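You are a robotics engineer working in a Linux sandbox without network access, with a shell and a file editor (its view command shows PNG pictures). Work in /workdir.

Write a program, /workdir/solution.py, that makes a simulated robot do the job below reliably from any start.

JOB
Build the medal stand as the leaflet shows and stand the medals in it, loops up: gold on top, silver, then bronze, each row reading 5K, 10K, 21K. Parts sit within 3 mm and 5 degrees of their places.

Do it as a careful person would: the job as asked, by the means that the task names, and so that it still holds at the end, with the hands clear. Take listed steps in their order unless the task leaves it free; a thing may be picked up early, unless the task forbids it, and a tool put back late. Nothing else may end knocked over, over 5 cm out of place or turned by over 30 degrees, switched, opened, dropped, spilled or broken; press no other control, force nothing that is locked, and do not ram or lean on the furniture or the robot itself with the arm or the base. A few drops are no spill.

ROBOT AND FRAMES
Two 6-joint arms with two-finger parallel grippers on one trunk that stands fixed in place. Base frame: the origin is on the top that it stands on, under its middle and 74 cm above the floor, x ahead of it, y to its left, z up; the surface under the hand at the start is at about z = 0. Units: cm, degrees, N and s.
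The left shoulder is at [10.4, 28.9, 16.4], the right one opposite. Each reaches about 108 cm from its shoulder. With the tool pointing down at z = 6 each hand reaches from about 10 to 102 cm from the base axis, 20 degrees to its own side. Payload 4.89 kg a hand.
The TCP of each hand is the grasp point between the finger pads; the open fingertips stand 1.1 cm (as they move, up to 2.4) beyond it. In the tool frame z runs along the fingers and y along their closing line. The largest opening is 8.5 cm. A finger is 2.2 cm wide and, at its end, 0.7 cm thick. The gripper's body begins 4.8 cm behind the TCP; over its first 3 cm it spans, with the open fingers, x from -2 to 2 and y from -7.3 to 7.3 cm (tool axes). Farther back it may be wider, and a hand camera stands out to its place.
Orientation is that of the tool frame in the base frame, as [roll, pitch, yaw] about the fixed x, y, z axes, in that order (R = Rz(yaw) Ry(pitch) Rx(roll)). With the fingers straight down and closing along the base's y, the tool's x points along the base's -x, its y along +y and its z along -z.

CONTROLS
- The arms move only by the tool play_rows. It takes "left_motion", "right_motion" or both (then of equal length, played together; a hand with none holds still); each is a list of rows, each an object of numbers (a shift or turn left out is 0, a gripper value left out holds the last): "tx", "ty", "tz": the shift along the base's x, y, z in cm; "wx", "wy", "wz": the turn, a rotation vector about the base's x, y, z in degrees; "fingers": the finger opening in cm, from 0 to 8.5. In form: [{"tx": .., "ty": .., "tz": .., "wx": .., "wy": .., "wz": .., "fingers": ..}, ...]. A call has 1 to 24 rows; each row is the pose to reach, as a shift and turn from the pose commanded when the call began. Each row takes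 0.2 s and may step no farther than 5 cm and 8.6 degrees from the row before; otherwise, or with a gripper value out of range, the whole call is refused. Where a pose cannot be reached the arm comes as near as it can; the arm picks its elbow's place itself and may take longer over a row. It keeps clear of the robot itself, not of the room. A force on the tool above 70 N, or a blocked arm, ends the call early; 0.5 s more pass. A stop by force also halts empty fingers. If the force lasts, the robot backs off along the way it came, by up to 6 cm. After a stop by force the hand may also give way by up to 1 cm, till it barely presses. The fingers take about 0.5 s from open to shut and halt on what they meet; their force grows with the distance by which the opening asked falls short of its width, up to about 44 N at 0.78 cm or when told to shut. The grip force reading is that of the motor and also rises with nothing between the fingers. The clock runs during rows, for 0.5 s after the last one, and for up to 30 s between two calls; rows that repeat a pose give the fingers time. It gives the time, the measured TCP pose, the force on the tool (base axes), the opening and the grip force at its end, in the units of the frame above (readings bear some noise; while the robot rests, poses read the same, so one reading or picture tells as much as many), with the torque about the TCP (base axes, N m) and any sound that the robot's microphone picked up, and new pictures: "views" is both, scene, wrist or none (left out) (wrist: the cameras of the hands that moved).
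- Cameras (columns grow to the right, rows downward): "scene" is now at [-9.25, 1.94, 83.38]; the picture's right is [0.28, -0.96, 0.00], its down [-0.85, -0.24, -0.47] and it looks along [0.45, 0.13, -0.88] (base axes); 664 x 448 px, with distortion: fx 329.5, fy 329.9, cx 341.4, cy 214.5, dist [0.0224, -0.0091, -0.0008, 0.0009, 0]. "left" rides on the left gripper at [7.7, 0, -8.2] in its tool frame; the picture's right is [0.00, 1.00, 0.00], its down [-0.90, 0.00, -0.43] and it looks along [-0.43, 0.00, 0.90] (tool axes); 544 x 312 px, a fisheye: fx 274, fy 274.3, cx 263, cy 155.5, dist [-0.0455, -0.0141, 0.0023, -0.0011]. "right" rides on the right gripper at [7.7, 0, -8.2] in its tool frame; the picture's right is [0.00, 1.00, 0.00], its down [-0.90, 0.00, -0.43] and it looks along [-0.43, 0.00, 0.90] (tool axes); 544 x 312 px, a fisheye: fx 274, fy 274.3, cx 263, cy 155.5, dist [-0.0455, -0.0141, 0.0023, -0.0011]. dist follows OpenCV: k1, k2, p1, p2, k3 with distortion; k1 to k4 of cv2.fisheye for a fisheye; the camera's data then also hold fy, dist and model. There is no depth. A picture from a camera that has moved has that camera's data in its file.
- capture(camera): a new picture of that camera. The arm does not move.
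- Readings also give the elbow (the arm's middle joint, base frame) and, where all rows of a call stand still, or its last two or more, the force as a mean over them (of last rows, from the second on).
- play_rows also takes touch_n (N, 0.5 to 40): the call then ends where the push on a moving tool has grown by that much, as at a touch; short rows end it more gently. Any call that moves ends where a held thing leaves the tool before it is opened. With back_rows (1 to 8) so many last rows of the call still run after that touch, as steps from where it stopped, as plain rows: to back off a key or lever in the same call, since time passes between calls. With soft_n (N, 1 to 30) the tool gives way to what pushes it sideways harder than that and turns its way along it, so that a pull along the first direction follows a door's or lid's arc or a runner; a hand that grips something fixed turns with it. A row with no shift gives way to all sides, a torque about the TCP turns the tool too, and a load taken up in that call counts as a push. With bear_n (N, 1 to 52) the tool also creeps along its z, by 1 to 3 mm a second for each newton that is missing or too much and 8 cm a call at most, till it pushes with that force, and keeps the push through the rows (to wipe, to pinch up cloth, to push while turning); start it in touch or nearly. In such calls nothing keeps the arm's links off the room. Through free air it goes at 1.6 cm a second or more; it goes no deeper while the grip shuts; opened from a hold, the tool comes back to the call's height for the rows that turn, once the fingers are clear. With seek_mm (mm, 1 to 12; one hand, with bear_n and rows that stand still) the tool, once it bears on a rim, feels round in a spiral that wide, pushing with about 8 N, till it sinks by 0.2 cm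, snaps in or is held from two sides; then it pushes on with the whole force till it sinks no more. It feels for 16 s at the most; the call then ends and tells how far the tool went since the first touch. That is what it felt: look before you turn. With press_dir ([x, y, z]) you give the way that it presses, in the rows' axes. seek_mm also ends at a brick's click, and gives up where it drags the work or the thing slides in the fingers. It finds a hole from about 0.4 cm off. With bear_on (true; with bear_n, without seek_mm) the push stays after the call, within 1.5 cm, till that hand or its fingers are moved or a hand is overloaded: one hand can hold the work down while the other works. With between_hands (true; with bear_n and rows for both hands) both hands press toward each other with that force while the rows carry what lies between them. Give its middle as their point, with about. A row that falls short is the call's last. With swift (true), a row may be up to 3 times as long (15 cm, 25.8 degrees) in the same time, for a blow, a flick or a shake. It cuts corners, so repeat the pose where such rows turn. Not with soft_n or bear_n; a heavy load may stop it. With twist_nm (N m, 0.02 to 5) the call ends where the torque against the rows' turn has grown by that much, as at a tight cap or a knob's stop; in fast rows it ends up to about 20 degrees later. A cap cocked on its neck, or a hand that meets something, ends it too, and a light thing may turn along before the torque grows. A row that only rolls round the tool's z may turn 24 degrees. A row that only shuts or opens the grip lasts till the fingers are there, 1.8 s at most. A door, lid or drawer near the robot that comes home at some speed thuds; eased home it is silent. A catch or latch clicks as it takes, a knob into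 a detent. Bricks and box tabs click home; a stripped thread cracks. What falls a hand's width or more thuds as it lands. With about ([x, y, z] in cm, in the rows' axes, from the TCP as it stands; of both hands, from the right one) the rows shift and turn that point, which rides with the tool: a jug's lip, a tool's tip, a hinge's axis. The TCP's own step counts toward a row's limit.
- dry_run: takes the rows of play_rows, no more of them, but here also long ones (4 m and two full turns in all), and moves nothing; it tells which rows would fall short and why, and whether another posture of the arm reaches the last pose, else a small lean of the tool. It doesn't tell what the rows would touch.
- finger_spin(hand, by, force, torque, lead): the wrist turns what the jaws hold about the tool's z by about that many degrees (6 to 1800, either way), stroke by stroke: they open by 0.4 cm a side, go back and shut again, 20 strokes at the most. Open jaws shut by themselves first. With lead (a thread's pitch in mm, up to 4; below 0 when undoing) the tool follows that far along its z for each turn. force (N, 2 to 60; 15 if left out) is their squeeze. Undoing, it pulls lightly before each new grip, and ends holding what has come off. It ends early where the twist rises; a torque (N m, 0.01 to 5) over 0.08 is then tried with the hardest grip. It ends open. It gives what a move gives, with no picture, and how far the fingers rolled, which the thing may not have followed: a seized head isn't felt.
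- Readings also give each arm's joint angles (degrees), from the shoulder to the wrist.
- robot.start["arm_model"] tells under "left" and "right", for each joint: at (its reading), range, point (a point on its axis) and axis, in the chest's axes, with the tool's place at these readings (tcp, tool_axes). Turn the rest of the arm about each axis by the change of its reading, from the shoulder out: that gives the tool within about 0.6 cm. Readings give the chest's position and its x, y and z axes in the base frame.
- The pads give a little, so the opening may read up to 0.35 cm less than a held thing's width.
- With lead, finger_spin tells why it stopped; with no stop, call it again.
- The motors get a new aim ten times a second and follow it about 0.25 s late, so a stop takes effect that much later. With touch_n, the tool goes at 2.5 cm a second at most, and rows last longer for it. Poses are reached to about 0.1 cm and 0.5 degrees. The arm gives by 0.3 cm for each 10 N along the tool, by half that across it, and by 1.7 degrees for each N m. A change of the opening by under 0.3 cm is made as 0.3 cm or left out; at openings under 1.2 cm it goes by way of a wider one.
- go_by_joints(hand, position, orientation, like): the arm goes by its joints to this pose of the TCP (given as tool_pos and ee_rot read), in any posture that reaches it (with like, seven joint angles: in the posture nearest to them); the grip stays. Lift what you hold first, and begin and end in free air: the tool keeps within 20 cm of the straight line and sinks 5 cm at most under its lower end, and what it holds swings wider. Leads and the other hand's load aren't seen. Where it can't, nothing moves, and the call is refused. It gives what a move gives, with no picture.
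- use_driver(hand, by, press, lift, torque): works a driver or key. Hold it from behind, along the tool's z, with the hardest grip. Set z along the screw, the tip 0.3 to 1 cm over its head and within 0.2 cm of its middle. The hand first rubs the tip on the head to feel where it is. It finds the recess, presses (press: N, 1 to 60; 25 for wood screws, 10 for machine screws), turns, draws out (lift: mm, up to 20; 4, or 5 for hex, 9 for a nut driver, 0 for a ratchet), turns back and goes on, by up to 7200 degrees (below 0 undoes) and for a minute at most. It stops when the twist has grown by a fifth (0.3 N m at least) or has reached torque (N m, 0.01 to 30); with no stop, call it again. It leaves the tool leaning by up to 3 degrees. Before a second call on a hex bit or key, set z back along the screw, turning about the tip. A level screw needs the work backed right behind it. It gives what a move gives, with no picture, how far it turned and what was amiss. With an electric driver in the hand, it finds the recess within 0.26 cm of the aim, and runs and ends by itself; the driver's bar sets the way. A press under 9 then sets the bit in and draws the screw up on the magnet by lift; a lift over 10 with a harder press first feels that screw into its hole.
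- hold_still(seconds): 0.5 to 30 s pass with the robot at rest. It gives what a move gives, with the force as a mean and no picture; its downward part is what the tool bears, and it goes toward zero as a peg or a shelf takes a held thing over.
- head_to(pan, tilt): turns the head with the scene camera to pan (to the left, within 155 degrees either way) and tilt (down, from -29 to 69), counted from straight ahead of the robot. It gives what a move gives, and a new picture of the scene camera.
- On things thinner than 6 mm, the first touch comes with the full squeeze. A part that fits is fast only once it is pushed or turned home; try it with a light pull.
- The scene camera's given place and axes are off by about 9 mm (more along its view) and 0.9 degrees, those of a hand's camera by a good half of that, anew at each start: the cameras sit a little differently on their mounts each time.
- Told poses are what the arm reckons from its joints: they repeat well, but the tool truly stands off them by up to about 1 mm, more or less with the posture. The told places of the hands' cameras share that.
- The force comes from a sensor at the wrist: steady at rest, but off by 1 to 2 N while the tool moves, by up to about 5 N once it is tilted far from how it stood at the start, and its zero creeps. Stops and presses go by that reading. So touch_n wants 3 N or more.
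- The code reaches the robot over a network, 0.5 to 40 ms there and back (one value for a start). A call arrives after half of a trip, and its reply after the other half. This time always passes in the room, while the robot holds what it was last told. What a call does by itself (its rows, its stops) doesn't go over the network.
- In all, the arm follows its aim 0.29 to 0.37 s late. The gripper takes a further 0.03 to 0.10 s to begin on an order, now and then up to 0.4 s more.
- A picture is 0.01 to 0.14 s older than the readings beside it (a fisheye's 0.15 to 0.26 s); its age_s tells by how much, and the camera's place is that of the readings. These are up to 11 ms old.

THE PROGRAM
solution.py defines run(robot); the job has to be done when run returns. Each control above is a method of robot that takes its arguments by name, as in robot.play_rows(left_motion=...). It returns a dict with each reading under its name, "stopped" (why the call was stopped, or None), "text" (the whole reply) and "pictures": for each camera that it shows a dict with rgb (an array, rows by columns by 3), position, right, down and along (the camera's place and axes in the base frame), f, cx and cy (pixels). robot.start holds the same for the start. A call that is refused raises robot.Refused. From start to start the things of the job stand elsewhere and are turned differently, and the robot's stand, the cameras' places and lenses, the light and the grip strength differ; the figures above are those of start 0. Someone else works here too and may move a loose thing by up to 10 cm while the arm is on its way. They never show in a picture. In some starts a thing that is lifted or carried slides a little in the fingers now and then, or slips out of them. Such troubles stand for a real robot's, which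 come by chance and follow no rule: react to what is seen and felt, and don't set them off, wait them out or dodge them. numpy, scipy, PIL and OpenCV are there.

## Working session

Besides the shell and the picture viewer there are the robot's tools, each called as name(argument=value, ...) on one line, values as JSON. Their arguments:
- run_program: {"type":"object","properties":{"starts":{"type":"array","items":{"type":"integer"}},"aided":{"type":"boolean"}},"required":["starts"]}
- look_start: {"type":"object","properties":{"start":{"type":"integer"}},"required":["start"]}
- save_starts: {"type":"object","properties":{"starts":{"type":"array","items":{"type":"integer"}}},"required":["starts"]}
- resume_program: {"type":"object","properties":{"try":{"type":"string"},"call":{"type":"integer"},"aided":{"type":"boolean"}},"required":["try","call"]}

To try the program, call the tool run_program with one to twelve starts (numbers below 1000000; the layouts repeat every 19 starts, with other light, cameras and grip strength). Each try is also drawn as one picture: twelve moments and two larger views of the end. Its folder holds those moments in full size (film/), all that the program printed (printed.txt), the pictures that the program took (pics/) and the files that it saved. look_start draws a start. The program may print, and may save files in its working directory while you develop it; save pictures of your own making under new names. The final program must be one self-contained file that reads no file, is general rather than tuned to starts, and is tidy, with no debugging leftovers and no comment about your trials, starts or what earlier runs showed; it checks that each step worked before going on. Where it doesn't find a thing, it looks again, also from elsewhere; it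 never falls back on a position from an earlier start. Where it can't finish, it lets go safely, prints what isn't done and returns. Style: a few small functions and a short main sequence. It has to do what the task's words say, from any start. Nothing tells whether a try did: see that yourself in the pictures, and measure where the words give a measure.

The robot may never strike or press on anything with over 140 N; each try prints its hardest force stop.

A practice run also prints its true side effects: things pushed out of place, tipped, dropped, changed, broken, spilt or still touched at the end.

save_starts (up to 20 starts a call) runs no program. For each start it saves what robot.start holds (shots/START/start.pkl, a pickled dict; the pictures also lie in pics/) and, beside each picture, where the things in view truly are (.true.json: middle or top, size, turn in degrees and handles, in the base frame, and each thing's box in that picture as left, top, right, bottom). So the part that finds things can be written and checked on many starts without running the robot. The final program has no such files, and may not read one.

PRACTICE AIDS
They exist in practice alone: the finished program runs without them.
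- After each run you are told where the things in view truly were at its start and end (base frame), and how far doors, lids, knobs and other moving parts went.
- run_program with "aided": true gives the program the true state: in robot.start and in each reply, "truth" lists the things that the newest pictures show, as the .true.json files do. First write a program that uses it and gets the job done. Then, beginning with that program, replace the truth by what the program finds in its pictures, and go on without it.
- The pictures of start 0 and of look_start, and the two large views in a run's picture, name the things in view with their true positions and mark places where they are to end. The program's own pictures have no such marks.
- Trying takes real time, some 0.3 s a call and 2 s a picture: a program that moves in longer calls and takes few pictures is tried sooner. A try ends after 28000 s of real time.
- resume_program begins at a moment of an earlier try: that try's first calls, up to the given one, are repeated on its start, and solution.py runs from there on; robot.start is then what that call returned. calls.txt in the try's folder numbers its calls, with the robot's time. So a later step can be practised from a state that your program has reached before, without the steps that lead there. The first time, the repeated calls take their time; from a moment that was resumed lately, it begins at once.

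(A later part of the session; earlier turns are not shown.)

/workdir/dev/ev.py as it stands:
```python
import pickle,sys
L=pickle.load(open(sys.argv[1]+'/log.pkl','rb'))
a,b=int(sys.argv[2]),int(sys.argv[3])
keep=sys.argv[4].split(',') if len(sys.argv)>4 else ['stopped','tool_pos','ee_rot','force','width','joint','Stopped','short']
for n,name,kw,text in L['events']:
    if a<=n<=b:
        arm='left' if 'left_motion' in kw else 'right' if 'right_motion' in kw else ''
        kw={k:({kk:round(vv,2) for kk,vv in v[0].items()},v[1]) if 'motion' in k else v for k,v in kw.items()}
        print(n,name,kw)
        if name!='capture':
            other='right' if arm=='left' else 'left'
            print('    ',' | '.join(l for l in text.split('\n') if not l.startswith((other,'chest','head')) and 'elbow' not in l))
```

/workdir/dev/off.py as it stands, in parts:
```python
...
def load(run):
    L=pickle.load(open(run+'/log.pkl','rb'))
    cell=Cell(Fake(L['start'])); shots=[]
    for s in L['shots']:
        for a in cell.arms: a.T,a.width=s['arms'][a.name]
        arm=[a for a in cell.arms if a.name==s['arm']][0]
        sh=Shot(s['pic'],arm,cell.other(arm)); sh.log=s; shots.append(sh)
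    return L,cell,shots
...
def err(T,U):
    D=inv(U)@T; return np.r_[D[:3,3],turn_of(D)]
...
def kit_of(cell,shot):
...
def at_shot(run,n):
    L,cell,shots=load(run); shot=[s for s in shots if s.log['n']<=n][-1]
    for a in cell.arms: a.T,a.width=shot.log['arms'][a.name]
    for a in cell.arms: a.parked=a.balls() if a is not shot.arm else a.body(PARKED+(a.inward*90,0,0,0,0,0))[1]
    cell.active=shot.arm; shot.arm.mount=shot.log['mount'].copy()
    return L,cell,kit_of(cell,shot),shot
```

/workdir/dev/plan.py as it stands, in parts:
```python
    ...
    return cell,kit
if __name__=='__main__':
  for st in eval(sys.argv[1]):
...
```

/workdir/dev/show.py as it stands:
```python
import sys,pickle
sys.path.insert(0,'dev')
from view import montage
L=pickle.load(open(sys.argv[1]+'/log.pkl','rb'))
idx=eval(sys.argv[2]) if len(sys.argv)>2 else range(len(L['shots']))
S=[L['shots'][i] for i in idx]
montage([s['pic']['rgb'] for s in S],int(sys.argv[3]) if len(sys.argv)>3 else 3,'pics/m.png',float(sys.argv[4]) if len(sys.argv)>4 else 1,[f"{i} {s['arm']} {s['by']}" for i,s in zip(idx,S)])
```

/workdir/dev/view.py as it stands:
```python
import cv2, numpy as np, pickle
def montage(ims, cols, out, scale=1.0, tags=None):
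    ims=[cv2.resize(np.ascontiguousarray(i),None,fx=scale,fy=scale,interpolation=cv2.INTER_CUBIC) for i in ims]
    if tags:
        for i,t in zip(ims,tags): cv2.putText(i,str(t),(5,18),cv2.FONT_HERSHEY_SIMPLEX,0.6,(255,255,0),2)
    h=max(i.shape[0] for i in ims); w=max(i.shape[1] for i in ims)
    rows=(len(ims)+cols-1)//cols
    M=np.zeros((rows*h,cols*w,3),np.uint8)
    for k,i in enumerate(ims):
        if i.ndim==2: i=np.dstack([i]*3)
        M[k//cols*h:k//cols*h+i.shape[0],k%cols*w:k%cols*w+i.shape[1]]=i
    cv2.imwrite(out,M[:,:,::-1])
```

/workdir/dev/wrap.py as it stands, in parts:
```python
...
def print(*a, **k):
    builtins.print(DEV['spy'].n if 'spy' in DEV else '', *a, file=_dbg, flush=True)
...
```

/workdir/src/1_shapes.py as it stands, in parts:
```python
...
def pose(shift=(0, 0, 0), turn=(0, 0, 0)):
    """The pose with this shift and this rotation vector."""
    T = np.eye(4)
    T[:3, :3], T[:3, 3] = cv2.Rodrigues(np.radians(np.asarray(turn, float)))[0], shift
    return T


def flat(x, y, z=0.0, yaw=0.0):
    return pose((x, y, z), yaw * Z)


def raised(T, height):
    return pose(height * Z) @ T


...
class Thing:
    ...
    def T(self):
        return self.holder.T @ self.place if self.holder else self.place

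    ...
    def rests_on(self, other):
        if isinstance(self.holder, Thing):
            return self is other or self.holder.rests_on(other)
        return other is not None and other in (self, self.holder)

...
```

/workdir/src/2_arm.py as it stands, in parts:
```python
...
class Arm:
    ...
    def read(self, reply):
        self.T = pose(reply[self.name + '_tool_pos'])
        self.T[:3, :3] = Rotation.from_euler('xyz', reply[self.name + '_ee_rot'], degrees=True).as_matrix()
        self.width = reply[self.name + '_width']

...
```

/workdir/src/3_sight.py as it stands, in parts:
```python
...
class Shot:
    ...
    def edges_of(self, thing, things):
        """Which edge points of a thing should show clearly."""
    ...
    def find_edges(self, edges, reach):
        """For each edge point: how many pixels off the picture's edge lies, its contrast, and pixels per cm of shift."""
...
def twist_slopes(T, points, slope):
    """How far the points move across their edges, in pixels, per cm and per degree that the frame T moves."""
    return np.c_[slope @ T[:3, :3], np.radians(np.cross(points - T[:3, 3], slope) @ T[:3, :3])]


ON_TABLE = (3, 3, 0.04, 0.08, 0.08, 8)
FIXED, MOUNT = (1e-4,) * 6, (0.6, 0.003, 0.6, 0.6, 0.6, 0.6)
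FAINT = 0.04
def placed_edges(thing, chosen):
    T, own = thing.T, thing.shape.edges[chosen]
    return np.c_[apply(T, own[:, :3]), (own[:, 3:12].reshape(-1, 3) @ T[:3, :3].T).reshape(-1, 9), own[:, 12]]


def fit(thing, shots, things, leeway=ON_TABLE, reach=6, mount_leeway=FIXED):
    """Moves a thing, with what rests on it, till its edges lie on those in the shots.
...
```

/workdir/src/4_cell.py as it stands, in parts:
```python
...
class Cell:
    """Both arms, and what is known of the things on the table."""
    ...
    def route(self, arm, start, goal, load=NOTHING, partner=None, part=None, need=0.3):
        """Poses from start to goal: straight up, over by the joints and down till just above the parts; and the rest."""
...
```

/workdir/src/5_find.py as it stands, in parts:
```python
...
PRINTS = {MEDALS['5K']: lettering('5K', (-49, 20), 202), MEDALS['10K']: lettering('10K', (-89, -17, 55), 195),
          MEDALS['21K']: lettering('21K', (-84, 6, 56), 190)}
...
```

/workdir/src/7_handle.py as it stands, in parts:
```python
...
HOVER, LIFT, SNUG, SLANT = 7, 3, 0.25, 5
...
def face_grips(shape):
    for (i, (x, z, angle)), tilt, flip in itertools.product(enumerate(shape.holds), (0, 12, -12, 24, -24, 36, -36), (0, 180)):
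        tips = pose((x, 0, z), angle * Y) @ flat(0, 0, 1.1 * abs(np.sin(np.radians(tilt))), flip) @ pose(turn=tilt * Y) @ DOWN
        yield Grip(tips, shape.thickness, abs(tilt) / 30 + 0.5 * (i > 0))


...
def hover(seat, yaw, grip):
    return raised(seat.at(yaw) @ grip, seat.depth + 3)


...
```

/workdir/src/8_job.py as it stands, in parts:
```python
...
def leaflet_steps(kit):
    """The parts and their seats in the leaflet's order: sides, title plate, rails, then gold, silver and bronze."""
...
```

run_program(starts=[24,34,27,20,21,23,25,26])

```text
start 24: the program ran to its end; ended at 1079 s after 522 calls; force stops 0; side effects: none; picture: runs/015_start24/film.png
truly, at the start (base frame, cm): medal stand base middle [18.8, 17.1, 1.0], turned -4.0 degrees; stepped side middle [29.5, 44.5, 6.1], turned -87.0 degrees; stepped side middle [29.8, 39.5, 6.1], turned -87.0 degrees; slotted rail middle [35.0, 51.4, 1.4], turned 0.0 degrees; slotted rail middle [44.9, 56.7, 1.4], turned 3.0 degrees; slotted rail middle [51.3, 66.4, 1.4], turned 177.0 degrees; title plate middle [26.4, -8.5, 2.3], turned -112.0 degrees; round bronze medal middle [35.7, -12.2, 3.5], turned -112.0 degrees; six sided bronze medal middle [37.9, -20.0, 3.4], turned -112.0 degrees; square bronze medal middle [33.5, -4.4, 3.3], turned -112.0 degrees; round silver medal middle [42.7, -8.2, 3.5], turned -112.0 degrees; six sided silver medal middle [28.7, -16.3, 3.4], turned -112.0 degrees; square silver medal middle [38.1, -6.3, 3.3], turned -112.0 degrees; round gold medal middle [31.1, -10.3, 3.5], turned -112.0 degrees; six sided gold medal middle [33.3, -18.1, 3.4], turned -112.0 degrees; square gold medal middle [40.3, -14.1, 3.3], turned -112.0 degrees
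truly, at the end (base frame, cm): medal stand base middle [18.8, 17.1, 1.0], turned -4.0 degrees; stepped side middle [29.8, 17.8, 6.1], turned -4.0 degrees; stepped side middle [7.9, 19.3, 6.1], turned -4.0 degrees; slotted rail middle [19.2, 23.5, 11.1], turned -4.0 degrees; slotted rail middle [18.8, 18.5, 8.1], turned -4.0 degrees; slotted rail middle [18.5, 13.5, 5.1], turned 176.0 degrees; title plate middle [18.2, 8.6, 2.7], turned -4.0 degrees; round bronze medal middle [12.1, 14.1, 7.9], turned -4.0 degrees; six sided bronze medal middle [18.4, 13.5, 7.8], turned -4.0 degrees; square bronze medal middle [24.8, 13.0, 7.7], turned -4.0 degrees; round silver medal middle [12.5, 19.0, 10.9], turned -4.0 degrees; six sided silver medal middle [18.8, 18.5, 10.8], turned -4.0 degrees; square silver medal middle [25.3, 18.0, 10.7], turned -4.0 degrees; round gold medal middle [12.8, 23.9, 13.9], turned -4.0 degrees; six sided gold medal middle [19.2, 23.5, 13.8], turned -4.0 degrees; square gold medal middle [25.5, 23.1, 13.7], turned -4.0 degrees

start 34: the program ran to its end; ended at 1079 s after 531 calls; force stops 0; side effects: none; picture: runs/015_start34/film.png
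truly, at the start (base frame, cm): medal stand base middle [28.9, -5.9, 1.0], turned -83.0 degrees; stepped side middle [29.0, 20.2, 6.1], turned -90.0 degrees; stepped side middle [28.9, 15.2, 6.1], turned -90.0 degrees; slotted rail middle [16.7, 27.1, 1.4], turned 1.0 degrees; slotted rail middle [38.2, 34.9, 1.4], turned -2.0 degrees; slotted rail middle [31.5, 49.4, 1.4], turned -149.0 degrees; title plate middle [18.1, -35.6, 2.3], turned -92.0 degrees; round bronze medal middle [28.1, -35.9, 3.5], turned -92.0 degrees; six sided bronze medal middle [32.9, -42.5, 3.4], turned -92.0 degrees; square bronze medal middle [23.3, -29.4, 3.3], turned -92.0 degrees; round silver medal middle [33.3, -29.7, 3.5], turned -92.0 degrees; six sided silver medal middle [22.9, -42.2, 3.4], turned -92.0 degrees; square silver medal middle [28.3, -29.5, 3.3], turned -92.0 degrees; round gold medal middle [23.1, -35.8, 3.5], turned -92.0 degrees; six sided gold medal middle [27.9, -42.3, 3.4], turned -92.0 degrees; square gold medal middle [33.1, -36.1, 3.3], turned -92.0 degrees
truly, at the end (base frame, cm): medal stand base middle [29.0, -5.9, 1.0], turned -83.0 degrees; stepped side middle [31.8, -16.7, 6.1], turned -83.0 degrees; stepped side middle [29.1, 5.2, 6.1], turned -83.0 degrees; slotted rail middle [25.5, -6.3, 5.1], turned -83.0 degrees; slotted rail middle [30.5, -5.7, 8.1], turned 97.0 degrees; slotted rail middle [35.4, -5.1, 11.1], turned -83.0 degrees; title plate middle [20.6, -7.0, 2.7], turned -83.0 degrees; round bronze medal middle [24.6, 0.0, 7.9], turned -83.0 degrees; six sided bronze medal middle [25.5, -6.4, 7.8], turned -83.0 degrees; square bronze medal middle [26.3, -12.7, 7.7], turned -83.0 degrees; round silver medal middle [29.7, 0.6, 10.9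], turned -83.0 degrees; six sided silver medal middle [30.3, -5.8, 10.8], turned -83.0 degrees; square silver medal middle [31.3, -12.1, 10.7], turned -83.0 degrees; round gold medal middle [34.6, 1.1, 13.9], turned -83.0 degrees; six sided gold medal middle [35.4, -5.1, 13.8], turned -83.0 degrees; square gold medal middle [36.2, -11.5, 13.7], turned -83.0 degrees

start 27: the program ran to its end; ended at 1219 s after 605 calls; force stops 0; side effects: none; picture: runs/015_start27/film.png
truly, at the start (base frame, cm): medal stand base middle [32.2, 3.1, 1.0], turned -174.0 degrees; stepped side middle [35.0, 26.4, 6.1], turned -95.0 degrees; stepped side middle [34.5, 21.4, 6.1], turned -95.0 degrees; slotted rail middle [39.9, 32.7, 1.4], turned -1.0 degrees; slotted rail middle [34.5, 43.0, 1.4], turned 6.0 degrees; slotted rail middle [39.7, 55.5, 1.4], turned -177.0 degrees; title plate middle [24.2, -28.9, 2.3], turned -117.0 degrees; round bronze medal middle [33.2, -33.4, 3.5], turned -117.0 degrees; six sided bronze medal middle [34.7, -41.3, 3.4], turned -117.0 degrees; square bronze medal middle [31.6, -25.4, 3.3], turned -117.0 degrees; round silver medal middle [40.5, -29.9, 3.5], turned -117.0 degrees; six sided silver medal middle [25.8, -36.8, 3.4], turned -117.0 degrees; square silver medal middle [36.0, -27.7, 3.3], turned -117.0 degrees; round gold medal middle [28.7, -31.1, 3.5], turned -117.0 degrees; six sided gold medal middle [30.3, -39.1, 3.4], turned -117.0 degrees; square gold medal middle [37.6, -35.6, 3.3], turned -117.0 degrees
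truly, at the end (base frame, cm): medal stand base middle [32.2, 3.0, 1.0], turned -174.0 degrees; stepped side middle [43.3, 2.8, 6.1], turned -174.0 degrees; stepped side middle [21.5, 0.3, 6.1], turned -174.0 degrees; slotted rail middle [33.0, -3.4, 11.1], turned -174.0 degrees; slotted rail middle [32.4, 1.6, 8.1], turned -174.0 degrees; slotted rail middle [31.8, 6.6, 5.1], turned 6.0 degrees; title plate middle [31.3, 11.5, 2.7], turned -173.0 degrees; round bronze medal middle [38.3, 7.3, 7.9], turned -174.0 degrees; six sided bronze medal middle [31.8, 6.6, 7.8], turned -173.0 degrees; square bronze medal middle [25.4, 5.9, 7.7], turned -174.0 degrees; round silver medal middle [38.7, 2.3, 10.9], turned -174.0 degrees; six sided silver medal middle [32.3, 1.6, 10.8], turned -173.0 degrees; square silver medal middle [26.0, 0.8, 10.7], turned -174.0 degrees; round gold medal middle [39.3, -2.7, 13.9], turned -174.0 degrees; six sided gold medal middle [33.0, -3.4, 13.8], turned -174.0 degrees; square gold medal middle [26.6, -4.2, 13.7], turned -174.0 degrees

start 20: the program ran to its end; ended at 1034 s after 478 calls; force stops 0; side effects: none; picture: runs/015_start20/film.png
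truly, at the start (base frame, cm): medal stand base middle [15.3, 17.2, 1.0], turned 0.0 degrees; stepped side middle [24.1, 38.3, 6.1], turned -83.0 degrees; stepped side middle [24.8, 33.4, 6.1], turned -83.0 degrees; slotted rail middle [33.0, 72.4, 1.4], turned -167.0 degrees; slotted rail middle [29.3, 51.3, 1.4], turned 178.0 degrees; slotted rail middle [20.5, 63.1, 1.4], turned 0.0 degrees; title plate middle [9.6, -10.7, 2.3], turned -93.0 degrees; round bronze medal middle [19.6, -11.1, 3.5], turned -93.0 degrees; six sided bronze medal middle [24.3, -17.8, 3.4], turned -93.0 degrees; square bronze medal middle [14.9, -4.5, 3.3], turned -93.0 degrees; round silver medal middle [24.9, -5.0, 3.5], turned -93.0 degrees; six sided silver medal middle [14.3, -17.3, 3.4], turned -93.0 degrees; square silver medal middle [19.9, -4.7, 3.3], turned -93.0 degrees; round gold medal middle [14.6, -10.9, 3.5], turned -93.0 degrees; six sided gold medal middle [19.3, -17.5, 3.4], turned -93.0 degrees; square gold medal middle [24.6, -11.4, 3.3], turned -93.0 degrees
truly, at the end (base frame, cm): medal stand base middle [15.2, 17.3, 1.0], turned 0.0 degrees; stepped side middle [26.2, 18.6, 6.1], turned 0.0 degrees; stepped side middle [4.2, 18.8, 6.1], turned 0.0 degrees; slotted rail middle [15.2, 13.7, 5.1], turned 180.0 degrees; slotted rail middle [15.2, 18.7, 8.1], turned 180.0 degrees; slotted rail middle [15.2, 23.7, 11.1], turned 0.0 degrees; title plate middle [15.2, 8.8, 2.7], turned 0.0 degrees; round bronze medal middle [8.7, 13.7, 7.9], turned 0.0 degrees; six sided bronze medal middle [15.2, 13.7, 7.8], turned 0.0 degrees; square bronze medal middle [21.6, 13.7, 7.7], turned 0.0 degrees; round silver medal middle [8.9, 18.7, 10.9], turned 0.0 degrees;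 six sided silver medal middle [15.2, 18.7, 10.8], turned 0.0 degrees; square silver medal middle [21.6, 18.7, 10.7], turned -1.0 degrees; round gold medal middle [8.8, 23.8, 13.9], turned 0.0 degrees; six sided gold medal middle [15.3, 23.6, 13.8], turned -1.0 degrees; square gold medal middle [21.6, 23.6, 13.7], turned 0.0 degrees

start 21: the program ran to its end; ended at 969 s after 503 calls; force stops 0; side effects: none; picture: runs/015_start21/film.png
truly, at the start (base frame, cm): medal stand base middle [25.8, 10.5, 1.0], turned -85.0 degrees; stepped side middle [31.0, 35.8, 6.1], turned -91.0 degrees; stepped side middle [30.9, 30.8, 6.1], turned -91.0 degrees; slotted rail middle [33.7, 41.4, 1.4], turned 0.0 degrees; slotted rail middle [44.0, 47.8, 1.4], turned 8.0 degrees; slotted rail middle [28.5, 60.3, 1.4], turned -168.0 degrees; title plate middle [28.0, -19.5, 2.3], turned -93.0 degrees; round bronze medal middle [38.0, -20.0, 3.5], turned -93.0 degrees; six sided bronze medal middle [42.7, -26.6, 3.4], turned -93.0 degrees; square bronze medal middle [33.3, -13.3, 3.3], turned -93.0 degrees; round silver medal middle [43.3, -13.8, 3.5], turned -93.0 degrees; six sided silver medal middle [32.7, -26.1, 3.4], turned -93.0 degrees; square silver medal middle [38.3, -13.6, 3.3], turned -93.0 degrees; round gold medal middle [33.0, -19.7, 3.5], turned -93.0 degrees; six sided gold medal middle [37.7, -26.4, 3.4], turned -93.0 degrees; square gold medal middle [43.0, -20.2, 3.3], turned -93.0 degrees
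truly, at the end (base frame, cm): medal stand base middle [25.8, 10.5, 1.0], turned -85.0 degrees; stepped side middle [28.2, -0.4, 6.1], turned -85.0 degrees; stepped side middle [26.5, 21.5, 6.1], turned -85.0 degrees; slotted rail middle [32.3, 10.9, 11.1], turned -85.0 degrees; slotted rail middle [22.3, 10.1, 5.1], turned -85.0 degrees; slotted rail middle [27.3, 10.6, 8.1], turned 95.0 degrees; title plate middle [17.4, 9.7, 2.7], turned -85.0 degrees; round bronze medal middle [21.8, 16.5, 7.9], turned -85.0 degrees; six sided bronze medal middle [22.3, 10.1, 7.8], turned -85.0 degrees; square bronze medal middle [22.9, 3.7, 7.7], turned -86.0 degrees; round silver medal middle [26.8, 16.9, 10.9], turned -85.0 degrees; six sided silver medal middle [27.3, 10.6, 10.8], turned -85.0 degrees; square silver medal middle [27.8, 4.1, 10.7], turned -85.0 degrees; round gold medal middle [31.8, 17.3, 13.9], turned -86.0 degrees; six sided gold medal middle [32.3, 11.0, 13.8], turned -86.0 degrees; square gold medal middle [32.8, 4.5, 13.7], turned -85.0 degrees

start 23: the program ran to its end; ended at 817 s after 416 calls; force stops 0; side effects: none; picture: runs/015_start23/film.png
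truly, at the start (base frame, cm): medal stand base middle [32.4, 2.4, 1.0], turned 174.0 degrees; stepped side middle [28.7, 25.4, 6.1], turned -84.0 degrees; stepped side middle [29.2, 20.4, 6.1], turned -84.0 degrees; slotted rail middle [32.0, 33.2, 1.4], turned -4.0 degrees; slotted rail middle [36.7, 38.5, 1.4], turned -1.0 degrees; slotted rail middle [27.7, 53.3, 1.4], turned -9.0 degrees; title plate middle [24.3, -25.2, 2.3], turned -109.0 degrees; round bronze medal middle [33.8, -28.4, 3.5], turned -109.0 degrees; six sided bronze medal middle [36.5, -36.0, 3.4], turned -109.0 degrees; square bronze medal middle [31.1, -20.7, 3.3], turned -109.0 degrees; round silver medal middle [40.6, -23.9, 3.5], turned -109.0 degrees; six sided silver medal middle [27.0, -32.8, 3.4], turned -109.0 degrees; square silver medal middle [35.8, -22.3, 3.3], turned -109.0 degrees; round gold medal middle [29.0, -26.8, 3.5], turned -109.0 degrees; six sided gold medal middle [31.7, -34.4, 3.4], turned -109.0 degrees; square gold medal middle [38.5, -30.0, 3.3], turned -109.0 degrees
truly, at the end (base frame, cm): medal stand base middle [32.4, 2.3, 1.0], turned 174.0 degrees; stepped side middle [43.2, -0.4, 6.1], turned 174.0 degrees; stepped side middle [21.3, 1.9, 6.1], turned 174.0 degrees; slotted rail middle [31.6, -4.2, 11.1], turned -6.0 degrees; slotted rail middle [32.8, 5.7, 5.1], turned -6.0 degrees; slotted rail middle [32.2, 0.8, 8.1], turned -6.0 degrees; title plate middle [33.3, 10.7, 2.7], turned 174.0 degrees; round bronze medal middle [39.2, 5.0, 7.9], turned 174.0 degrees; six sided bronze medal middle [32.8, 5.8, 7.8], turned 174.0 degrees; square bronze medal middle [26.4, 6.4, 7.7], turned 174.0 degrees; round silver medal middle [38.5, 0.1, 10.9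], turned 174.0 degrees; six sided silver medal middle [32.2, 0.8, 10.8], turned 174.0 degrees; square silver medal middle [25.9, 1.5, 10.7], turned 174.0 degrees; round gold medal middle [38.1, -4.9, 13.9], turned 174.0 degrees; six sided gold medal middle [31.7, -4.2, 13.8], turned 174.0 degrees; square gold medal middle [25.3, -3.6, 13.7], turned 174.0 degrees

start 25: the program ran to its end; ended at 800 s after 416 calls; force stops 0; side effects: none; picture: runs/015_start25/film.png
truly, at the start (base frame, cm): medal stand base middle [22.4, -3.2, 1.0], turned 10.0 degrees; stepped side middle [28.4, 20.0, 6.1], turned -90.0 degrees; stepped side middle [28.4, 15.0, 6.1], turned -90.0 degrees; slotted rail middle [29.9, 27.2, 1.4], turned 4.0 degrees; slotted rail middle [32.1, 32.9, 1.4], turned -3.0 degrees; slotted rail middle [33.5, 44.2, 1.4], turned -30.0 degrees; title plate middle [26.9, -29.0, 2.3], turned -88.0 degrees; round bronze medal middle [36.9, -28.7, 3.5], turned -88.0 degrees; six sided bronze medal middle [42.1, -34.9, 3.4], turned -88.0 degrees; square bronze medal middle [31.7, -22.4, 3.3], turned -88.0 degrees; round silver medal middle [41.7, -22.1, 3.5], turned -88.0 degrees; six sided silver medal middle [32.1, -35.2, 3.4], turned -88.0 degrees; square silver medal middle [36.7, -22.3, 3.3], turned -88.0 degrees; round gold medal middle [31.9, -28.8, 3.5], turned -88.0 degrees; six sided gold medal middle [37.1, -35.1, 3.4], turned -88.0 degrees; square gold medal middle [41.9, -28.5, 3.3], turned -88.0 degrees
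truly, at the end (base frame, cm): medal stand base middle [22.4, -3.0, 1.0], turned 10.0 degrees; stepped side middle [33.0, 0.3, 6.1], turned 10.0 degrees; stepped side middle [11.3, -3.4, 6.1], turned 10.0 degrees; slotted rail middle [21.3, 3.4, 11.1], turned 9.0 degrees; slotted rail middle [22.1, -1.6, 8.1], turned -171.0 degrees; slotted rail middle [23.0, -6.4, 5.1], turned -170.0 degrees; title plate middle [23.8, -11.4, 2.7], turned 10.0 degrees; round bronze medal middle [16.7, -7.5, 7.9], turned 10.0 degrees; six sided bronze medal middle [23.1, -6.4, 7.8], turned 10.0 degrees; square bronze medal middle [29.4, -5.4, 7.7], turned 9.0 degrees; round silver medal middle [15.9, -2.6, 10.9], turned 9.0 degrees; six sided silver medal middle [22.2, -1.6, 10.8], turned 9.0 degrees; square silver medal middle [28.5, -0.5, 10.7], turned 9.0 degrees; round gold medal middle [15.0, 2.3, 13.9], turned 10.0 degrees; six sided gold medal middle [21.4, 3.4, 13.8], turned 9.0 degrees; square gold medal middle [27.7, 4.5, 13.7], turned 9.0 degrees

start 26: the program ran to its end; ended at 962 s after 480 calls; force stops 0; side effects: none; picture: runs/015_start26/film.png
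truly, at the start (base frame, cm): medal stand base middle [25.3, 8.7, 1.0], turned -172.0 degrees; stepped side middle [36.2, 33.2, 6.1], turned -67.0 degrees; stepped side middle [38.1, 28.6, 6.1], turned -67.0 degrees; slotted rail middle [33.0, 65.7, 1.4], turned 2.0 degrees; slotted rail middle [40.4, 46.1, 1.4], turned -14.0 degrees; slotted rail middle [41.6, 55.4, 1.4], turned 2.0 degrees; title plate middle [14.1, -17.8, 2.3], turned -94.0 degrees; round bronze medal middle [24.1, -18.4, 3.5], turned -94.0 degrees; six sided bronze medal middle [28.7, -25.1, 3.4], turned -94.0 degrees; square bronze medal middle [19.5, -11.7, 3.3], turned -94.0 degrees; round silver medal middle [29.5, -12.3, 3.5], turned -94.0 degrees; six sided silver medal middle [18.7, -24.5, 3.4], turned -94.0 degrees; square silver medal middle [24.5, -12.0, 3.3], turned -94.0 degrees; round gold medal middle [19.1, -18.1, 3.5], turned -94.0 degrees; six sided gold medal middle [23.7, -24.8, 3.4], turned -94.0 degrees; square gold medal middle [29.1, -18.7, 3.3], turned -94.0 degrees
truly, at the end (base frame, cm): medal stand base middle [25.2, 8.6, 1.0], turned -171.0 degrees; stepped side middle [36.3, 8.8, 6.1], turned -171.0 degrees; stepped side middle [14.6, 5.4, 6.1], turned -171.0 degrees; slotted rail middle [24.6, 12.1, 5.1], turned -171.0 degrees; slotted rail middle [26.2, 2.2, 11.1], turned 9.0 degrees; slotted rail middle [25.4, 7.2, 8.1], turned -171.0 degrees; title plate middle [23.9, 17.0, 2.7], turned -171.0 degrees; round bronze medal middle [31.0, 13.1, 7.9], turned -170.0 degrees; six sided bronze medal middle [24.7, 12.1, 7.8], turned -170.0 degrees; square bronze medal middle [18.4, 11.0, 7.7], turned -170.0 degrees; round silver medal middle [31.7, 8.1, 10.9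], turned -171.0 degrees; six sided silver medal middle [25.4, 7.2, 10.8], turned -171.0 degrees; square silver medal middle [19.0, 6.2, 10.7], turned -170.0 degrees; round gold medal middle [32.4, 3.2, 13.9], turned -171.0 degrees; six sided gold medal middle [26.2, 2.2, 13.8], turned -171.0 degrees; square gold medal middle [19.9, 1.2, 13.7], turned -170.0 degrees
```

```bash
cd /workdir && ls runs/015_start24 | head; ls runs/015_start24/pics | head -4; cat runs/015_start24/printed.txt | head; python3 dev/sm.py 015 130 | grep -v "^[0-9]* \(gold\|silver\|bronze\|rail\|side\|title\)" | cut -c1-150; cat plan_r.txt | grep -c . ; grep -E "NONE|HAND" plan_r.txt
```

```text
calls.txt
dbg.txt
film
film.png
log.pkl
pics
printed.txt
solution.py
000_left.json
000_left.png
000_right.json
000_right.png
== 015_start20 lllrrrrrrrrrrrrllr
220 slid 0.02
226 insert {(0, 0): 0.53, (-0.12, 0.0): 0.55, (0.12, 0.0): 0.47, (0.0, -0.12): 0.02}
== 015_start21 llllllllllllllll
87 slid 1.87
114 slid 2.45
119 hook True -0.26 -0.02 0.48 [ 0.1 -0.6 0.1]
122 hook True 0.43 -0.0 0.42 [ 0.1 -5.2 0.3]
125 hook True 0.87 -0.02 0.56 [ 0.2 -9.1 0.3]
133 locate base 0.92 [25.8 10.4]
139 insert {(0, 0): 0.58}
142 hook False 0.56 0.05 0.15 [0.2 0.1 0. ]
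147 check side False 0.86 [-0.13 0.05 0.4 ] [-0.4 4. -0. ]
151 check side False 0.81 [-0.13 -0.13 0.51] [ 1.1 4.5 -0.1]
154 check side False 0.85 [-0.18 0.08 0.54] [-0.7 3.7 -0.1]
172 wide 5 [(0.85, [25.9, 21.5, 1.6]), (0.85, [25.9, 21.5, 1.6]), (0.18, [31.4, 30.4, 0.3]), (0.84, [25.9, 21.5, 1.6]), (0.85, [25
187 close 4 0.82 [26.27 21.5 6.53] [-0.07 -0. 1. ]
312 slid 0.69
338 slid 0.53
403 slid 0.4
427 slid 0.29
== 015_start23 lllllllllllllll
== 015_start24 lllllllrrrrrrrrrrrr
85 MISHAP it slipped out of the fingers
102 wide 5 [(0.2, [40.4, 17.0, 13.4]), (0.18, [17.9, 13.6, 3.2]), (0.92, [41.0, 17.1, 0.0]), (0.92, [41.0, 17.1, 0.0]), (0.93, [41
116 close 4 0.89 [40.99 17.12 1.36] [-0. -0.01 1. ]
! 85 heard: thud
! 85 stopped in row 2 (left hand): the held thing left the tool; the commanded pose is now the measured one
== 015_start25 lllllllllllllrr
156 slid -0.14
160 insert {(0, 0): 0.3, (-0.12, 0.0): 0.45, (0.12, 0.0): -0.05}
== 015_start26 llllllllllllllll
135 slid 0.04
151 insert {(0, 0): 1.01, (-0.12, 0.0): 0.94, (0.12, 0.0): 1.0, (0.0, -0.12): 0.92, (0.0, 0.12): 0.97, (-0.12, -0.12): 1.07, (0.12
154 seek [0.05 0. 0.02]
166 look rail 0.24 [ 0.25 0.34 -0.07]
172 locate rail 0.9 [32.8 65.6]
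190 slid -0.08
206 insert {(0, 0): 0.48, (-0.12, 0.0): 0.53, (0.12, 0.0): 0.41, (0.0, -0.12): 0.59, (0.0, 0.12): 0.5, (-0.12, -0.12): 0.63, (0.12
209 seek [ 0.29 0.1 -0.03]
220 look rail 0.75 [ 0. -0.31 -0.04]
257 slid -0.01
273 insert {(0, 0): 0.51, (-0.12, 0.0): 0.57, (0.12, 0.0): 0.51, (0.0, -0.12): 0.54, (0.0, 0.12): 0.29, (-0.12, -0.12): 0.54, (0.1
276 seek [-0.3 0.32 0.05]
== 015_start27 llllllllrrrlllrrr
59 base 7 0.54
116 locate side rack 0.89 [34.8 23.9]
116 locate medal rack 0.74 [ 31. -32.1]
116 locate rail 0.91 [39.7 55.6]
116 locate rail 0.95 [34.5 43. ]
116 locate rail 0.93 [39.9 32.8]
173 check side False 0.68 [-0.18 0.2 0.24] [-1.9 2.1 0.3]
217 slid 0.31
299 MISHAP the gold 10K medal did not go in
329 wide 5 [(0.92, [30.3, -39.0, 0.5]), (0.0, [32.2, -3.3, 11.4]), (0.92, [30.3, -39.0, 0.5]), (0.72, [30.3, -39.0, 0.5]), (0.92, 
345 close 4 0.97 [ 30.35 -39.04 3.32] [ 0. -0. 1.]
386 slid 0.51
440 slid 0.57
532 MISHAP it slipped out of the fingers
556 wide 5 [(0.41, [30.7, -24.2, 3.4]), (0.0, [25.6, 5.8, 5.7]), (0.79, [31.6, -25.3, 0.6]), (0.59, [31.5, -25.3, 0.6]), (0.52, [2
572 close 4 0.85 [ 31.61 -25.39 3.22] [-0.01 -0.01 1. ]
598 check bronze 5K medal False 0.55 [-0.11 0. -0.08] [-0. 6.7 -0. ]
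! 532 stopped in row 5 (right hand): the held thing left the tool; the commanded pose is now the measured one
== 015_start34 lllrrlllrllllllrl
199 MISHAP it slipped out of the fingers
219 wide 4 [(0.2, [31.2, 49.8, 1.9]), (0.0, [35.4, -5.1, 9.7]), (0.89, [31.5, 49.3, -0.0]), (0.92, [31.5, 49.3, -0.0]), (0.91, [31
231 close 3 0.91 [31.49 49.31 1.38] [0. 0. 1.]
265 MISHAP it slipped out of the fingers
286 wide 5 [(0.0, [34.0, -18.3, 19.5]), (0.0, [34.4, -0.3, 10.5]), (0.0, [24.0, -34.4, 1.1]), (0.76, [31.4, -24.1, 0.5]), (0.76, [
301 close 4 0.74 [ 31.41 -22.43 2.84] [0.56 0.02 0.83]
349 slid 0.27
462 slid 0.65
525 check bronze 21K medal False 0.61 [ 0.06 0. -0.06] [-0. -4.1 -0. ]
! 199 stopped in row 5 (left hand): the held thing left the tool; the commanded pose is now the measured one
! 265 heard: thud
! 265 stopped in row 12 (left hand): the held thing left the tool; the commanded pose is now the measured one
29
1 B (22,16,-4) S (30,38,1) M (26,-14,-6) R (32,49,-2) (30,55,0) (31,64,-6) *l *l l r r r l NONE l r r r r r r r r 922s
3 B (17,6,-1) S (28,29,2) M (30,-24,-19) R (45,59,-153) (50,48,2) (42,42,4) r NONE r NONE l l l l l l l l l l l 119s
10 B (26,-5,101) S (31,21,3) M (30,-42,9) R (15,31,1) (38,39,-2) (28,52,0) l l l NONE l l l r r r r r r r l 95s
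16 B (21,1,3) S (28,24,-6) M (30,-34,9) R (45,55,-153) (49,44,2) (42,36,4) r r l NONE l l l r r r r r r r l 94s
17 B (20,1,171) S (29,25,-1) M (29,-35,9) R (35,33,-1) (30,45,6) (41,57,-177) r NONE l l NONE l l r r r l l l r l 123s
25 B (24,-2,-174) S (43,22,-7) M (39,-33,30) R (17,32,1) (35,39,-2) (31,52,0) l l l NONE l l l r r r r r r r r 99s
28 B (16,-8,175) S (27,14,6) M (31,-41,-28) R (19,24,1) (40,31,-2) (33,45,0) l NONE l NONE l l l r r r r r r r r 154s
```

```bash
cd /workdir && python3 dev/ev.py runs/015_start27 290 302 | cut -c1-260 | grep -v "^ *clock"; sed -n 291,302p runs/015_start27/calls.txt | tr '\n' ';'; grep -E "^(2[89][0-9]) " runs/015_start27/dbg.txt; grep -E "base|locate" runs/015_start26/dbg.txt | head -24 | cut -c1-100; grep -E " base [0-9] " runs/015*/dbg.txt | cut -c10-
```

```text
291 play_rows {'left_motion': ({'tx': 3.21, 'ty': -39.4, 'tz': -3.3, 'wx': -0.16, 'wy': 0.08, 'wz': 27.11, 'fingers': 1.6}, 20)}
292 play_rows {'left_motion': ({'tx': -4.07, 'ty': -7.02, 'tz': -4.81, 'wx': 0.04, 'wy': 0.05, 'wz': 6.12, 'fingers': 1.6}, 5)}
293 play_rows {'left_motion': ({'tx': -0.02, 'ty': -0.07, 'tz': -7.53, 'wx': -0.18, 'wy': 0.06, 'wz': 0.02}, 8), 'touch_n': 8}
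295 capture {'camera': 'left'}
296 play_rows {'left_motion': ({'tx': -0.03, 'ty': 0.0, 'tz': -5.53, 'wx': -0.19, 'wy': 0.13, 'wz': -0.06}, 6), 'touch_n': 6}
297 play_rows {'left_motion': ({'tx': -0.05, 'ty': -0.01, 'tz': -1.49, 'wx': 0.34, 'wy': -0.36, 'wz': -0.06}, 6), 'touch_n': 4}
298 play_rows {'left_motion': ({'tx': 0.0, 'ty': 0.0, 'tz': 0.0, 'wx': 0.0, 'wy': -0.0, 'wz': -0.0, 'fingers': 0}, 2)}
299 play_rows {'left_motion': ({'tx': 0.0, 'ty': 0.0, 'tz': 3.0, 'wx': 0.0, 'wy': -0.0, 'wz': 0.0}, 6)}
300 play_rows {'left_motion': ({'tx': 0.0, 'ty': 0.0, 'tz': -9.09, 'wx': 0.0, 'wy': 0.0, 'wz': -0.0}, 20), 'touch_n': 5}
301 play_rows {'left_motion': ({'tx': 0.0, 'ty': 0.0, 'tz': 0.0, 'wx': 0.0, 'wy': -0.0, 'wz': 0.0, 'fingers': 1.89}, 2)}
302 play_rows {'left_motion': ({'tx': -0.01, 'ty': -0.02, 'tz': 7.0, 'wx': 0.0, 'wy': -0.0, 'wz': 0.0}, 5)}
291 528.1 s play_rows;292 529.7 s play_rows;293 533.7 s play_rows;294 533.7 s dry_run;295 533.8 s capture;296 536.6 s play_rows;297 538.4 s play_rows;298 539.6 s play_rows;299 541.4 s play_rows;300 544.8 s play_rows;301 546.0 s play_rows;302 547.5 s play_rows;282   look base 0.89 [ 0.03 -0.01 -0.01]
284  insert {(0, 0): -0.01}
289   look base 0.92 [-0.01  0.01 -0.04]
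289   check gold 5K medal True 0.83 [-0.01 -0.   -0.04] [-0.   0.8  0. ]
294 gold 10K medal left [ 0. -0.  0.] 0.4 0
295   look medal rack 0.7 [ 0.01 -0.03 -0.  ]
298  take 0.04 0.39
299 MISHAP the gold 10K medal did not go in
31 base 7 0.98
61 base 7 0.97
61  locate side rack 0.7 [37.1 31.1]
61  locate medal rack 0.64 [ 21.7 -18.1]
61  locate rail 0.68 [32.7 66.1]
61  locate rail 0.7 [41.5 55.7]
61  locate rail 0.79 [40.4 46.4]
83   look base 0.91 [-0.02 -0.16  0.01]
93   look base 0.91 [ 0.02 -0.04 -0.01]
107   look base 0.92 [-0.04  0.1   0.08]
117   look base 0.82 [ 0.02  0.02 -0.03]
131   look base 0.82 [ 0.08 -0.14 -0.02]
160   look base 0.92 [-0.2   0.08 -0.04]
172  locate rail 0.9 [32.8 65.6]
186   look base 0.86 [ 0.09 -0.01  0.08]
214   look base 0.91 [-0.09  0.05 -0.06]
229   look base 0.82 [ 0.07 -0.06  0.01]
236   look base 0.92 [-0.03  0.01 -0.03]
253   look base 0.91 [-0.03 -0.    0.02]
281   look base 0.91 [-0.02  0.06  0.02]
296   look base 0.88 [-0.   -0.11 -0.01]
303   look base 0.87 [-0.05 -0.01 -0.03]
317   look base 0.85 [0.04 0.07 0.01]
324   look base 0.83 [-0.03  0.02 -0.07]
start20/dbg.txt:32 base 7 0.96
start20/dbg.txt:62 base 7 0.97
start21/dbg.txt:31 base 7 0.99
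start21/dbg.txt:61 base 7 0.98
start23/dbg.txt:30 base 7 0.97
start23/dbg.txt:59 base 7 0.97
start24/dbg.txt:31 base 7 0.98
start24/dbg.txt:61 base 7 0.99
start25/dbg.txt:30 base 7 0.99
start25/dbg.txt:59 base 7 0.97
start26/dbg.txt:31 base 7 0.98
start26/dbg.txt:61 base 7 0.97
start27/dbg.txt:30 base 7 0.95
start27/dbg.txt:59 base 7 0.54
start27/dbg.txt:88 base 7 0.97
start27/dbg.txt:116 base 7 0.95
start34/dbg.txt:31 base 7 0.98
start34/dbg.txt:60 base 7 0.98
```

```bash
cd /workdir && cat > dev/t46.py <<'EOF'
exec(open('/workdir/dev/off.py').read())
L,cell,kit,shot=at_shot('runs/015_start27',295)
steps=leaflet_steps(kit); part,seat=[s for s in steps if s[0].name=='gold 10K medal'][0]
seat.holder=max(kit.rails,key=lambda r:r.T[2,3])
arm=shot.arm; grip=next(face_grips(part.shape)); 
_c=Cell.clearance
def c(self,arm,j,*a,**k):
    r=_c(self,arm,j,*a,**k); print('%s%.2f'%('L' if k.get('low') else '',r),np.nanmin(np.reshape(j,(-1,6))[:,2]).round(1),end='; '); return r
Cell.clearance=c
for d in (0,0.05,-0.05):
    print(bool(cell.route(arm,flat(0,d)@raised(part.T@grip.T,LIFT),hover(seat,0,grip.T),cell.load(part,grip.T),part=part)))
EOF
OMP_NUM_THREADS=1 python3 dev/t46.py | cut -c1-200
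```

```text
L4.17 15.4; 3.60 18.9; True
L4.17 15.8; 3.60 19.3; True
L4.17 14.9; 3.60 18.3; True
```

```bash
cd /workdir && cat > dev/t47.py <<'EOF'
exec(open('/workdir/dev/off.py').read())
for run in sys.argv[1:]:
  L,cell,shots=load(run)
  kit=kit_of(cell,[s for s in shots if s.log['by'] not in('look_over','<listcomp>')][0])
  for arm in cell.arms:
    S=[s for s in shots if s.arm is arm and s.log['by'] in('look_over','<listcomp>')][-7:]
    later=[s for s in shots if s.arm is arm and s.log['by'] not in('look_over','<listcomp>')]
    if not later: continue
    m=later[0].log['mount']; arm.mount=m
    print(run,arm.name,'logged',err(m,np.eye(4)).round(2))
    for rep in range(3):
        for t in [kit.base]+kit.rails+[kit.side_rack,kit.medal_rack]:
            mm=fit(t,S,cell.things,reach=5,mount_leeway=FIXED if rep==0 else (0.3,0.3,0.3,.3,.3,.3))
            if rep!=1: print('   ',t.name,round(mm,2),t.T[:3,3].round(2),err(arm.mount,np.eye(4)).round(2))
EOF
OMP_NUM_THREADS=1 python3 dev/t47.py runs/015_start26; python3 dev/show.py runs/015_start26 "range(7,14)" 3 0.7
```

```text
Traceback (most recent call last):
  File "/workdir/dev/t47.py", line 4, in <module>
    kit=kit_of(cell,[s for s in shots if s.log['by'] not in('look_over','<listcomp>')][0])
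  File "<string>", line 61, in kit_of
KeyError: 'medal'
```

View /workdir/pics/m.png

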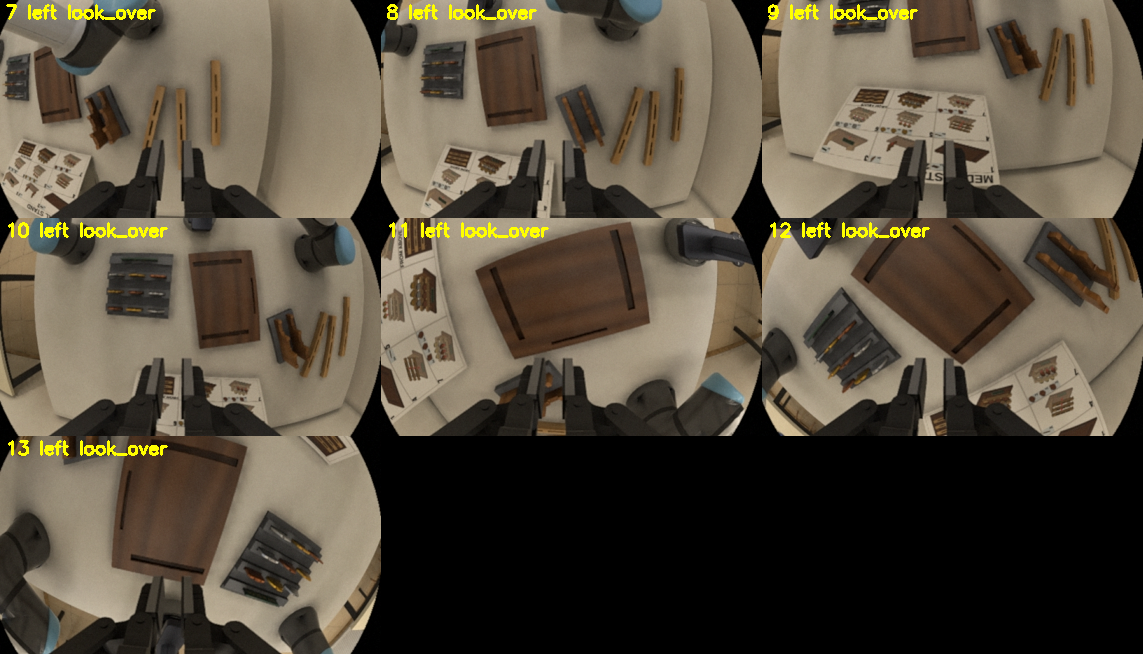

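```bash
cd /workdir && sed -i "s/kit=kit_of(cell,\[s for s in shots if s.log\['by'\] not in('look_over','<listcomp>')\]\[0\])/kit=kit_of(cell,[s for s in shots if s.log['by']=='take_up'][0])/" dev/t47.py && OMP_NUM_THREADS=1 python3 dev/t47.py runs/015_start26; python3 - <<'EOF'
import pickle
L=pickle.load(open('/workdir/runs/015_start26/log.pkl','rb'))
for i in (0,7): print({k:v for k,v in L['shots'][i]['pic'].items() if k in('f','fy','cx','cy','dist')})
EOF
```

```text
runs/015_start26 left logged [ 0.76  0.68 -0.38 -0.32 -0.04 -1.48]
    base 0.98 [25.33  8.92  0.  ] [ 0.76  0.68 -0.38 -0.32 -0.04 -1.48]
    rail 0.79 [32.67 66.11  0.13] [ 0.76  0.68 -0.38 -0.32 -0.04 -1.48]
    rail 0.78 [41.38 55.78  0.16] [ 0.76  0.68 -0.38 -0.32 -0.04 -1.48]
    rail 0.76 [40.25 46.52  0.04] [ 0.76  0.68 -0.38 -0.32 -0.04 -1.48]
    side rack 0.86 [37.   31.17  0.1 ] [ 0.76  0.68 -0.38 -0.32 -0.04 -1.48]
    medal rack 0.77 [ 21.76 -17.98  -0.07] [ 0.76  0.68 -0.38 -0.32 -0.04 -1.48]
    base 0.98 [25.32  8.9   0.01] [ 0.75  0.81 -0.36 -0.12 -0.02 -1.45]
    rail 0.92 [32.41 65.66  0.15] [ 0.68  0.8  -0.02 -0.18  0.29 -1.4 ]
    rail 0.91 [40.88 55.62  0.16] [ 0.69  0.79  0.02 -0.32  0.45 -1.49]
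    rail 0.94 [39.8  46.24  0.05] [ 0.65  0.71  0.01 -0.22  0.46 -1.42]
    side rack 0.85 [37.04 31.08  0.12] [ 0.69  0.81 -0.3  -0.1   0.03 -1.34]
    medal rack 0.82 [ 21.75 -18.06  -0.05] [ 0.68  0.83 -0.45 -0.07  0.08 -1.41]
{'f': 274.0, 'cx': 263.0, 'cy': 155.5, 'fy': 274.3, 'dist': array([-0.0455, -0.0141,  0.0023, -0.0011])}
{'f': 274.0, 'cx': 263.0, 'cy': 155.5, 'fy': 274.3, 'dist': array([-0.0455, -0.0141,  0.0023, -0.0011])}
```

```bash
cd /workdir && cat > dev/t48.py <<'EOF'
exec(open('/workdir/dev/off.py').read())
def bundle(roots,S,things,arm,ml,extra=False):
    n=len(roots); stiff=1/np.r_[np.tile(ON_TABLE,n),ml]**2; total=np.zeros(6*n+6)
    for window in (4,3,2,2):
        rows=[]
        for i,thing in enumerate(roots):
            group=[t for t in things if t.rests_on(thing) and t.shape not in PRINTS]
            for shot in S:
                e=np.vstack([placed_edges(t,shot.edges_of(t,things)) for t in group])
                if len(e):
                    off,con,sl=shot.find_edges(e,window); J=np.zeros((len(e),6*n+6))
                    J[:,6*i:6*i+6]=twist_slopes(thing.T,e[:,:3],sl); J[:,-6:]=-twist_slopes(shot.tool,e[:,:3],sl)
                    rows.append(np.c_[J,off,con])
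        R=np.vstack(rows); J,off,con=R[:,:-2],R[:,-2],R[:,-1]; step=np.zeros(6*n+6)
        for _ in range(6):
            w=(con>FAINT)*np.minimum(con/.2,1)/(1+((off-J@step)/(window/4))**2)
            step=np.linalg.solve(J.T*w@J+np.diag(stiff),J.T*w@off-stiff*total)
        total+=step
        for i,t in enumerate(roots): t.place=t.place@pose(step[6*i:6*i+3],step[6*i+3:6*i+6])
        arm.mount=pose(step[-6:-3],step[-3:])@arm.mount
    r=off-J@step; return np.median(abs(r[con>FAINT]))
TR={26:[(25.3,8.7),(33.0,65.7),(41.6,55.4),(40.4,46.1)]}
if __name__=='__main__':
 for run in sys.argv[1:]:
  L,cell,shots=load(run)
  kit=kit_of(cell,[s for s in shots if s.log['by']=='take_up'][0])
  for arm in cell.arms:
    S=[s for s in shots if s.arm is arm and s.log['by'] in('look_over','<listcomp>')][-7:]
    later=[s for s in shots if s.arm is arm and s.log['by'] not in('look_over','<listcomp>')]
    if not later: continue
    m=later[0].log['mount']
    for name,roots,ml in (('base',[kit.base],MOUNT),('basefree',[kit.base],(1,1,1,1,1,1)),('all',[kit.base]+kit.rails+[kit.side_rack,kit.medal_rack],MOUNT),('allfree',[kit.base]+kit.rails+[kit.side_rack,kit.medal_rack],(1,1,1,1,1,1))):
        arm.mount=m; r=bundle(roots,S,cell.things,arm,ml)
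        print(run[-7:],arm.name,name,round(r,3),err(arm.mount,np.eye(4)).round(2),[t.T[:3,3].round(2).tolist() for t in roots[:4]])
EOF
OMP_NUM_THREADS=1 python3 dev/t48.py runs/015_start26 runs/015_start25
```

```text
start26 left base 0.271 [ 0.76  0.68 -0.38 -0.31 -0.03 -1.48] [[25.33, 8.92, 0.01]]
start26 left basefree 0.253 [ 0.75  0.81 -0.36 -0.12 -0.02 -1.45] [[25.33, 8.91, 0.01]]
start26 left all 0.288 [ 0.73  0.69 -0.24 -0.27 -0.03 -1.44] [[25.32, 8.92, -0.1], [32.68, 65.83, 0.14], [41.37, 55.6, 0.16], [40.23, 46.4, 0.04]]
start26 left allfree 0.265 [ 0.73  0.84 -0.24 -0.06 -0.02 -1.4 ] [[25.32, 8.9, -0.09], [32.67, 65.69, 0.18], [41.35, 55.51, 0.17], [40.21, 46.31, 0.08]]
start25 left base 0.235 [ 0.18  0.56 -0.58  0.06  0.16 -0.7 ] [[22.31, -3.21, 0.01]]
start25 left basefree 0.229 [ 0.18  0.6  -0.57  0.11  0.16 -0.69] [[22.31, -3.21, 0.01]]
start25 left all 0.213 [ 0.18  0.56 -0.58  0.08  0.14 -0.71] [[22.32, -3.21, 0.01], [33.51, 44.14, 0.13], [32.04, 32.82, 0.1], [29.9, 27.17, 0.11]]
start25 left allfree 0.206 [ 0.17  0.63 -0.58  0.17  0.15 -0.7 ] [[22.32, -3.22, 0.02], [33.5, 44.12, 0.12], [32.04, 32.81, 0.09], [29.9, 27.16, 0.11]]
start25 right base 0.224 [-0.07  0.08  0.11 -0.15  0.22  0.03] [[22.41, -3.14, 0.02]]
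start25 right basefree 0.219 [-0.06  0.1   0.11 -0.11  0.21  0.03] [[22.41, -3.15, 0.02]]
start25 right all 0.215 [-0.06  0.08  0.13 -0.14  0.19  0.02] [[22.41, -3.14, 0.0], [33.54, 44.28, 0.11], [32.09, 32.94, 0.09], [29.95, 27.28, 0.12]]
start25 right allfree 0.211 [-0.06  0.1   0.13 -0.12  0.19  0.02] [[22.41, -3.14, -0.0], [33.54, 44.27, 0.09], [32.09, 32.93, 0.1], [29.95, 27.27, 0.12]]
```

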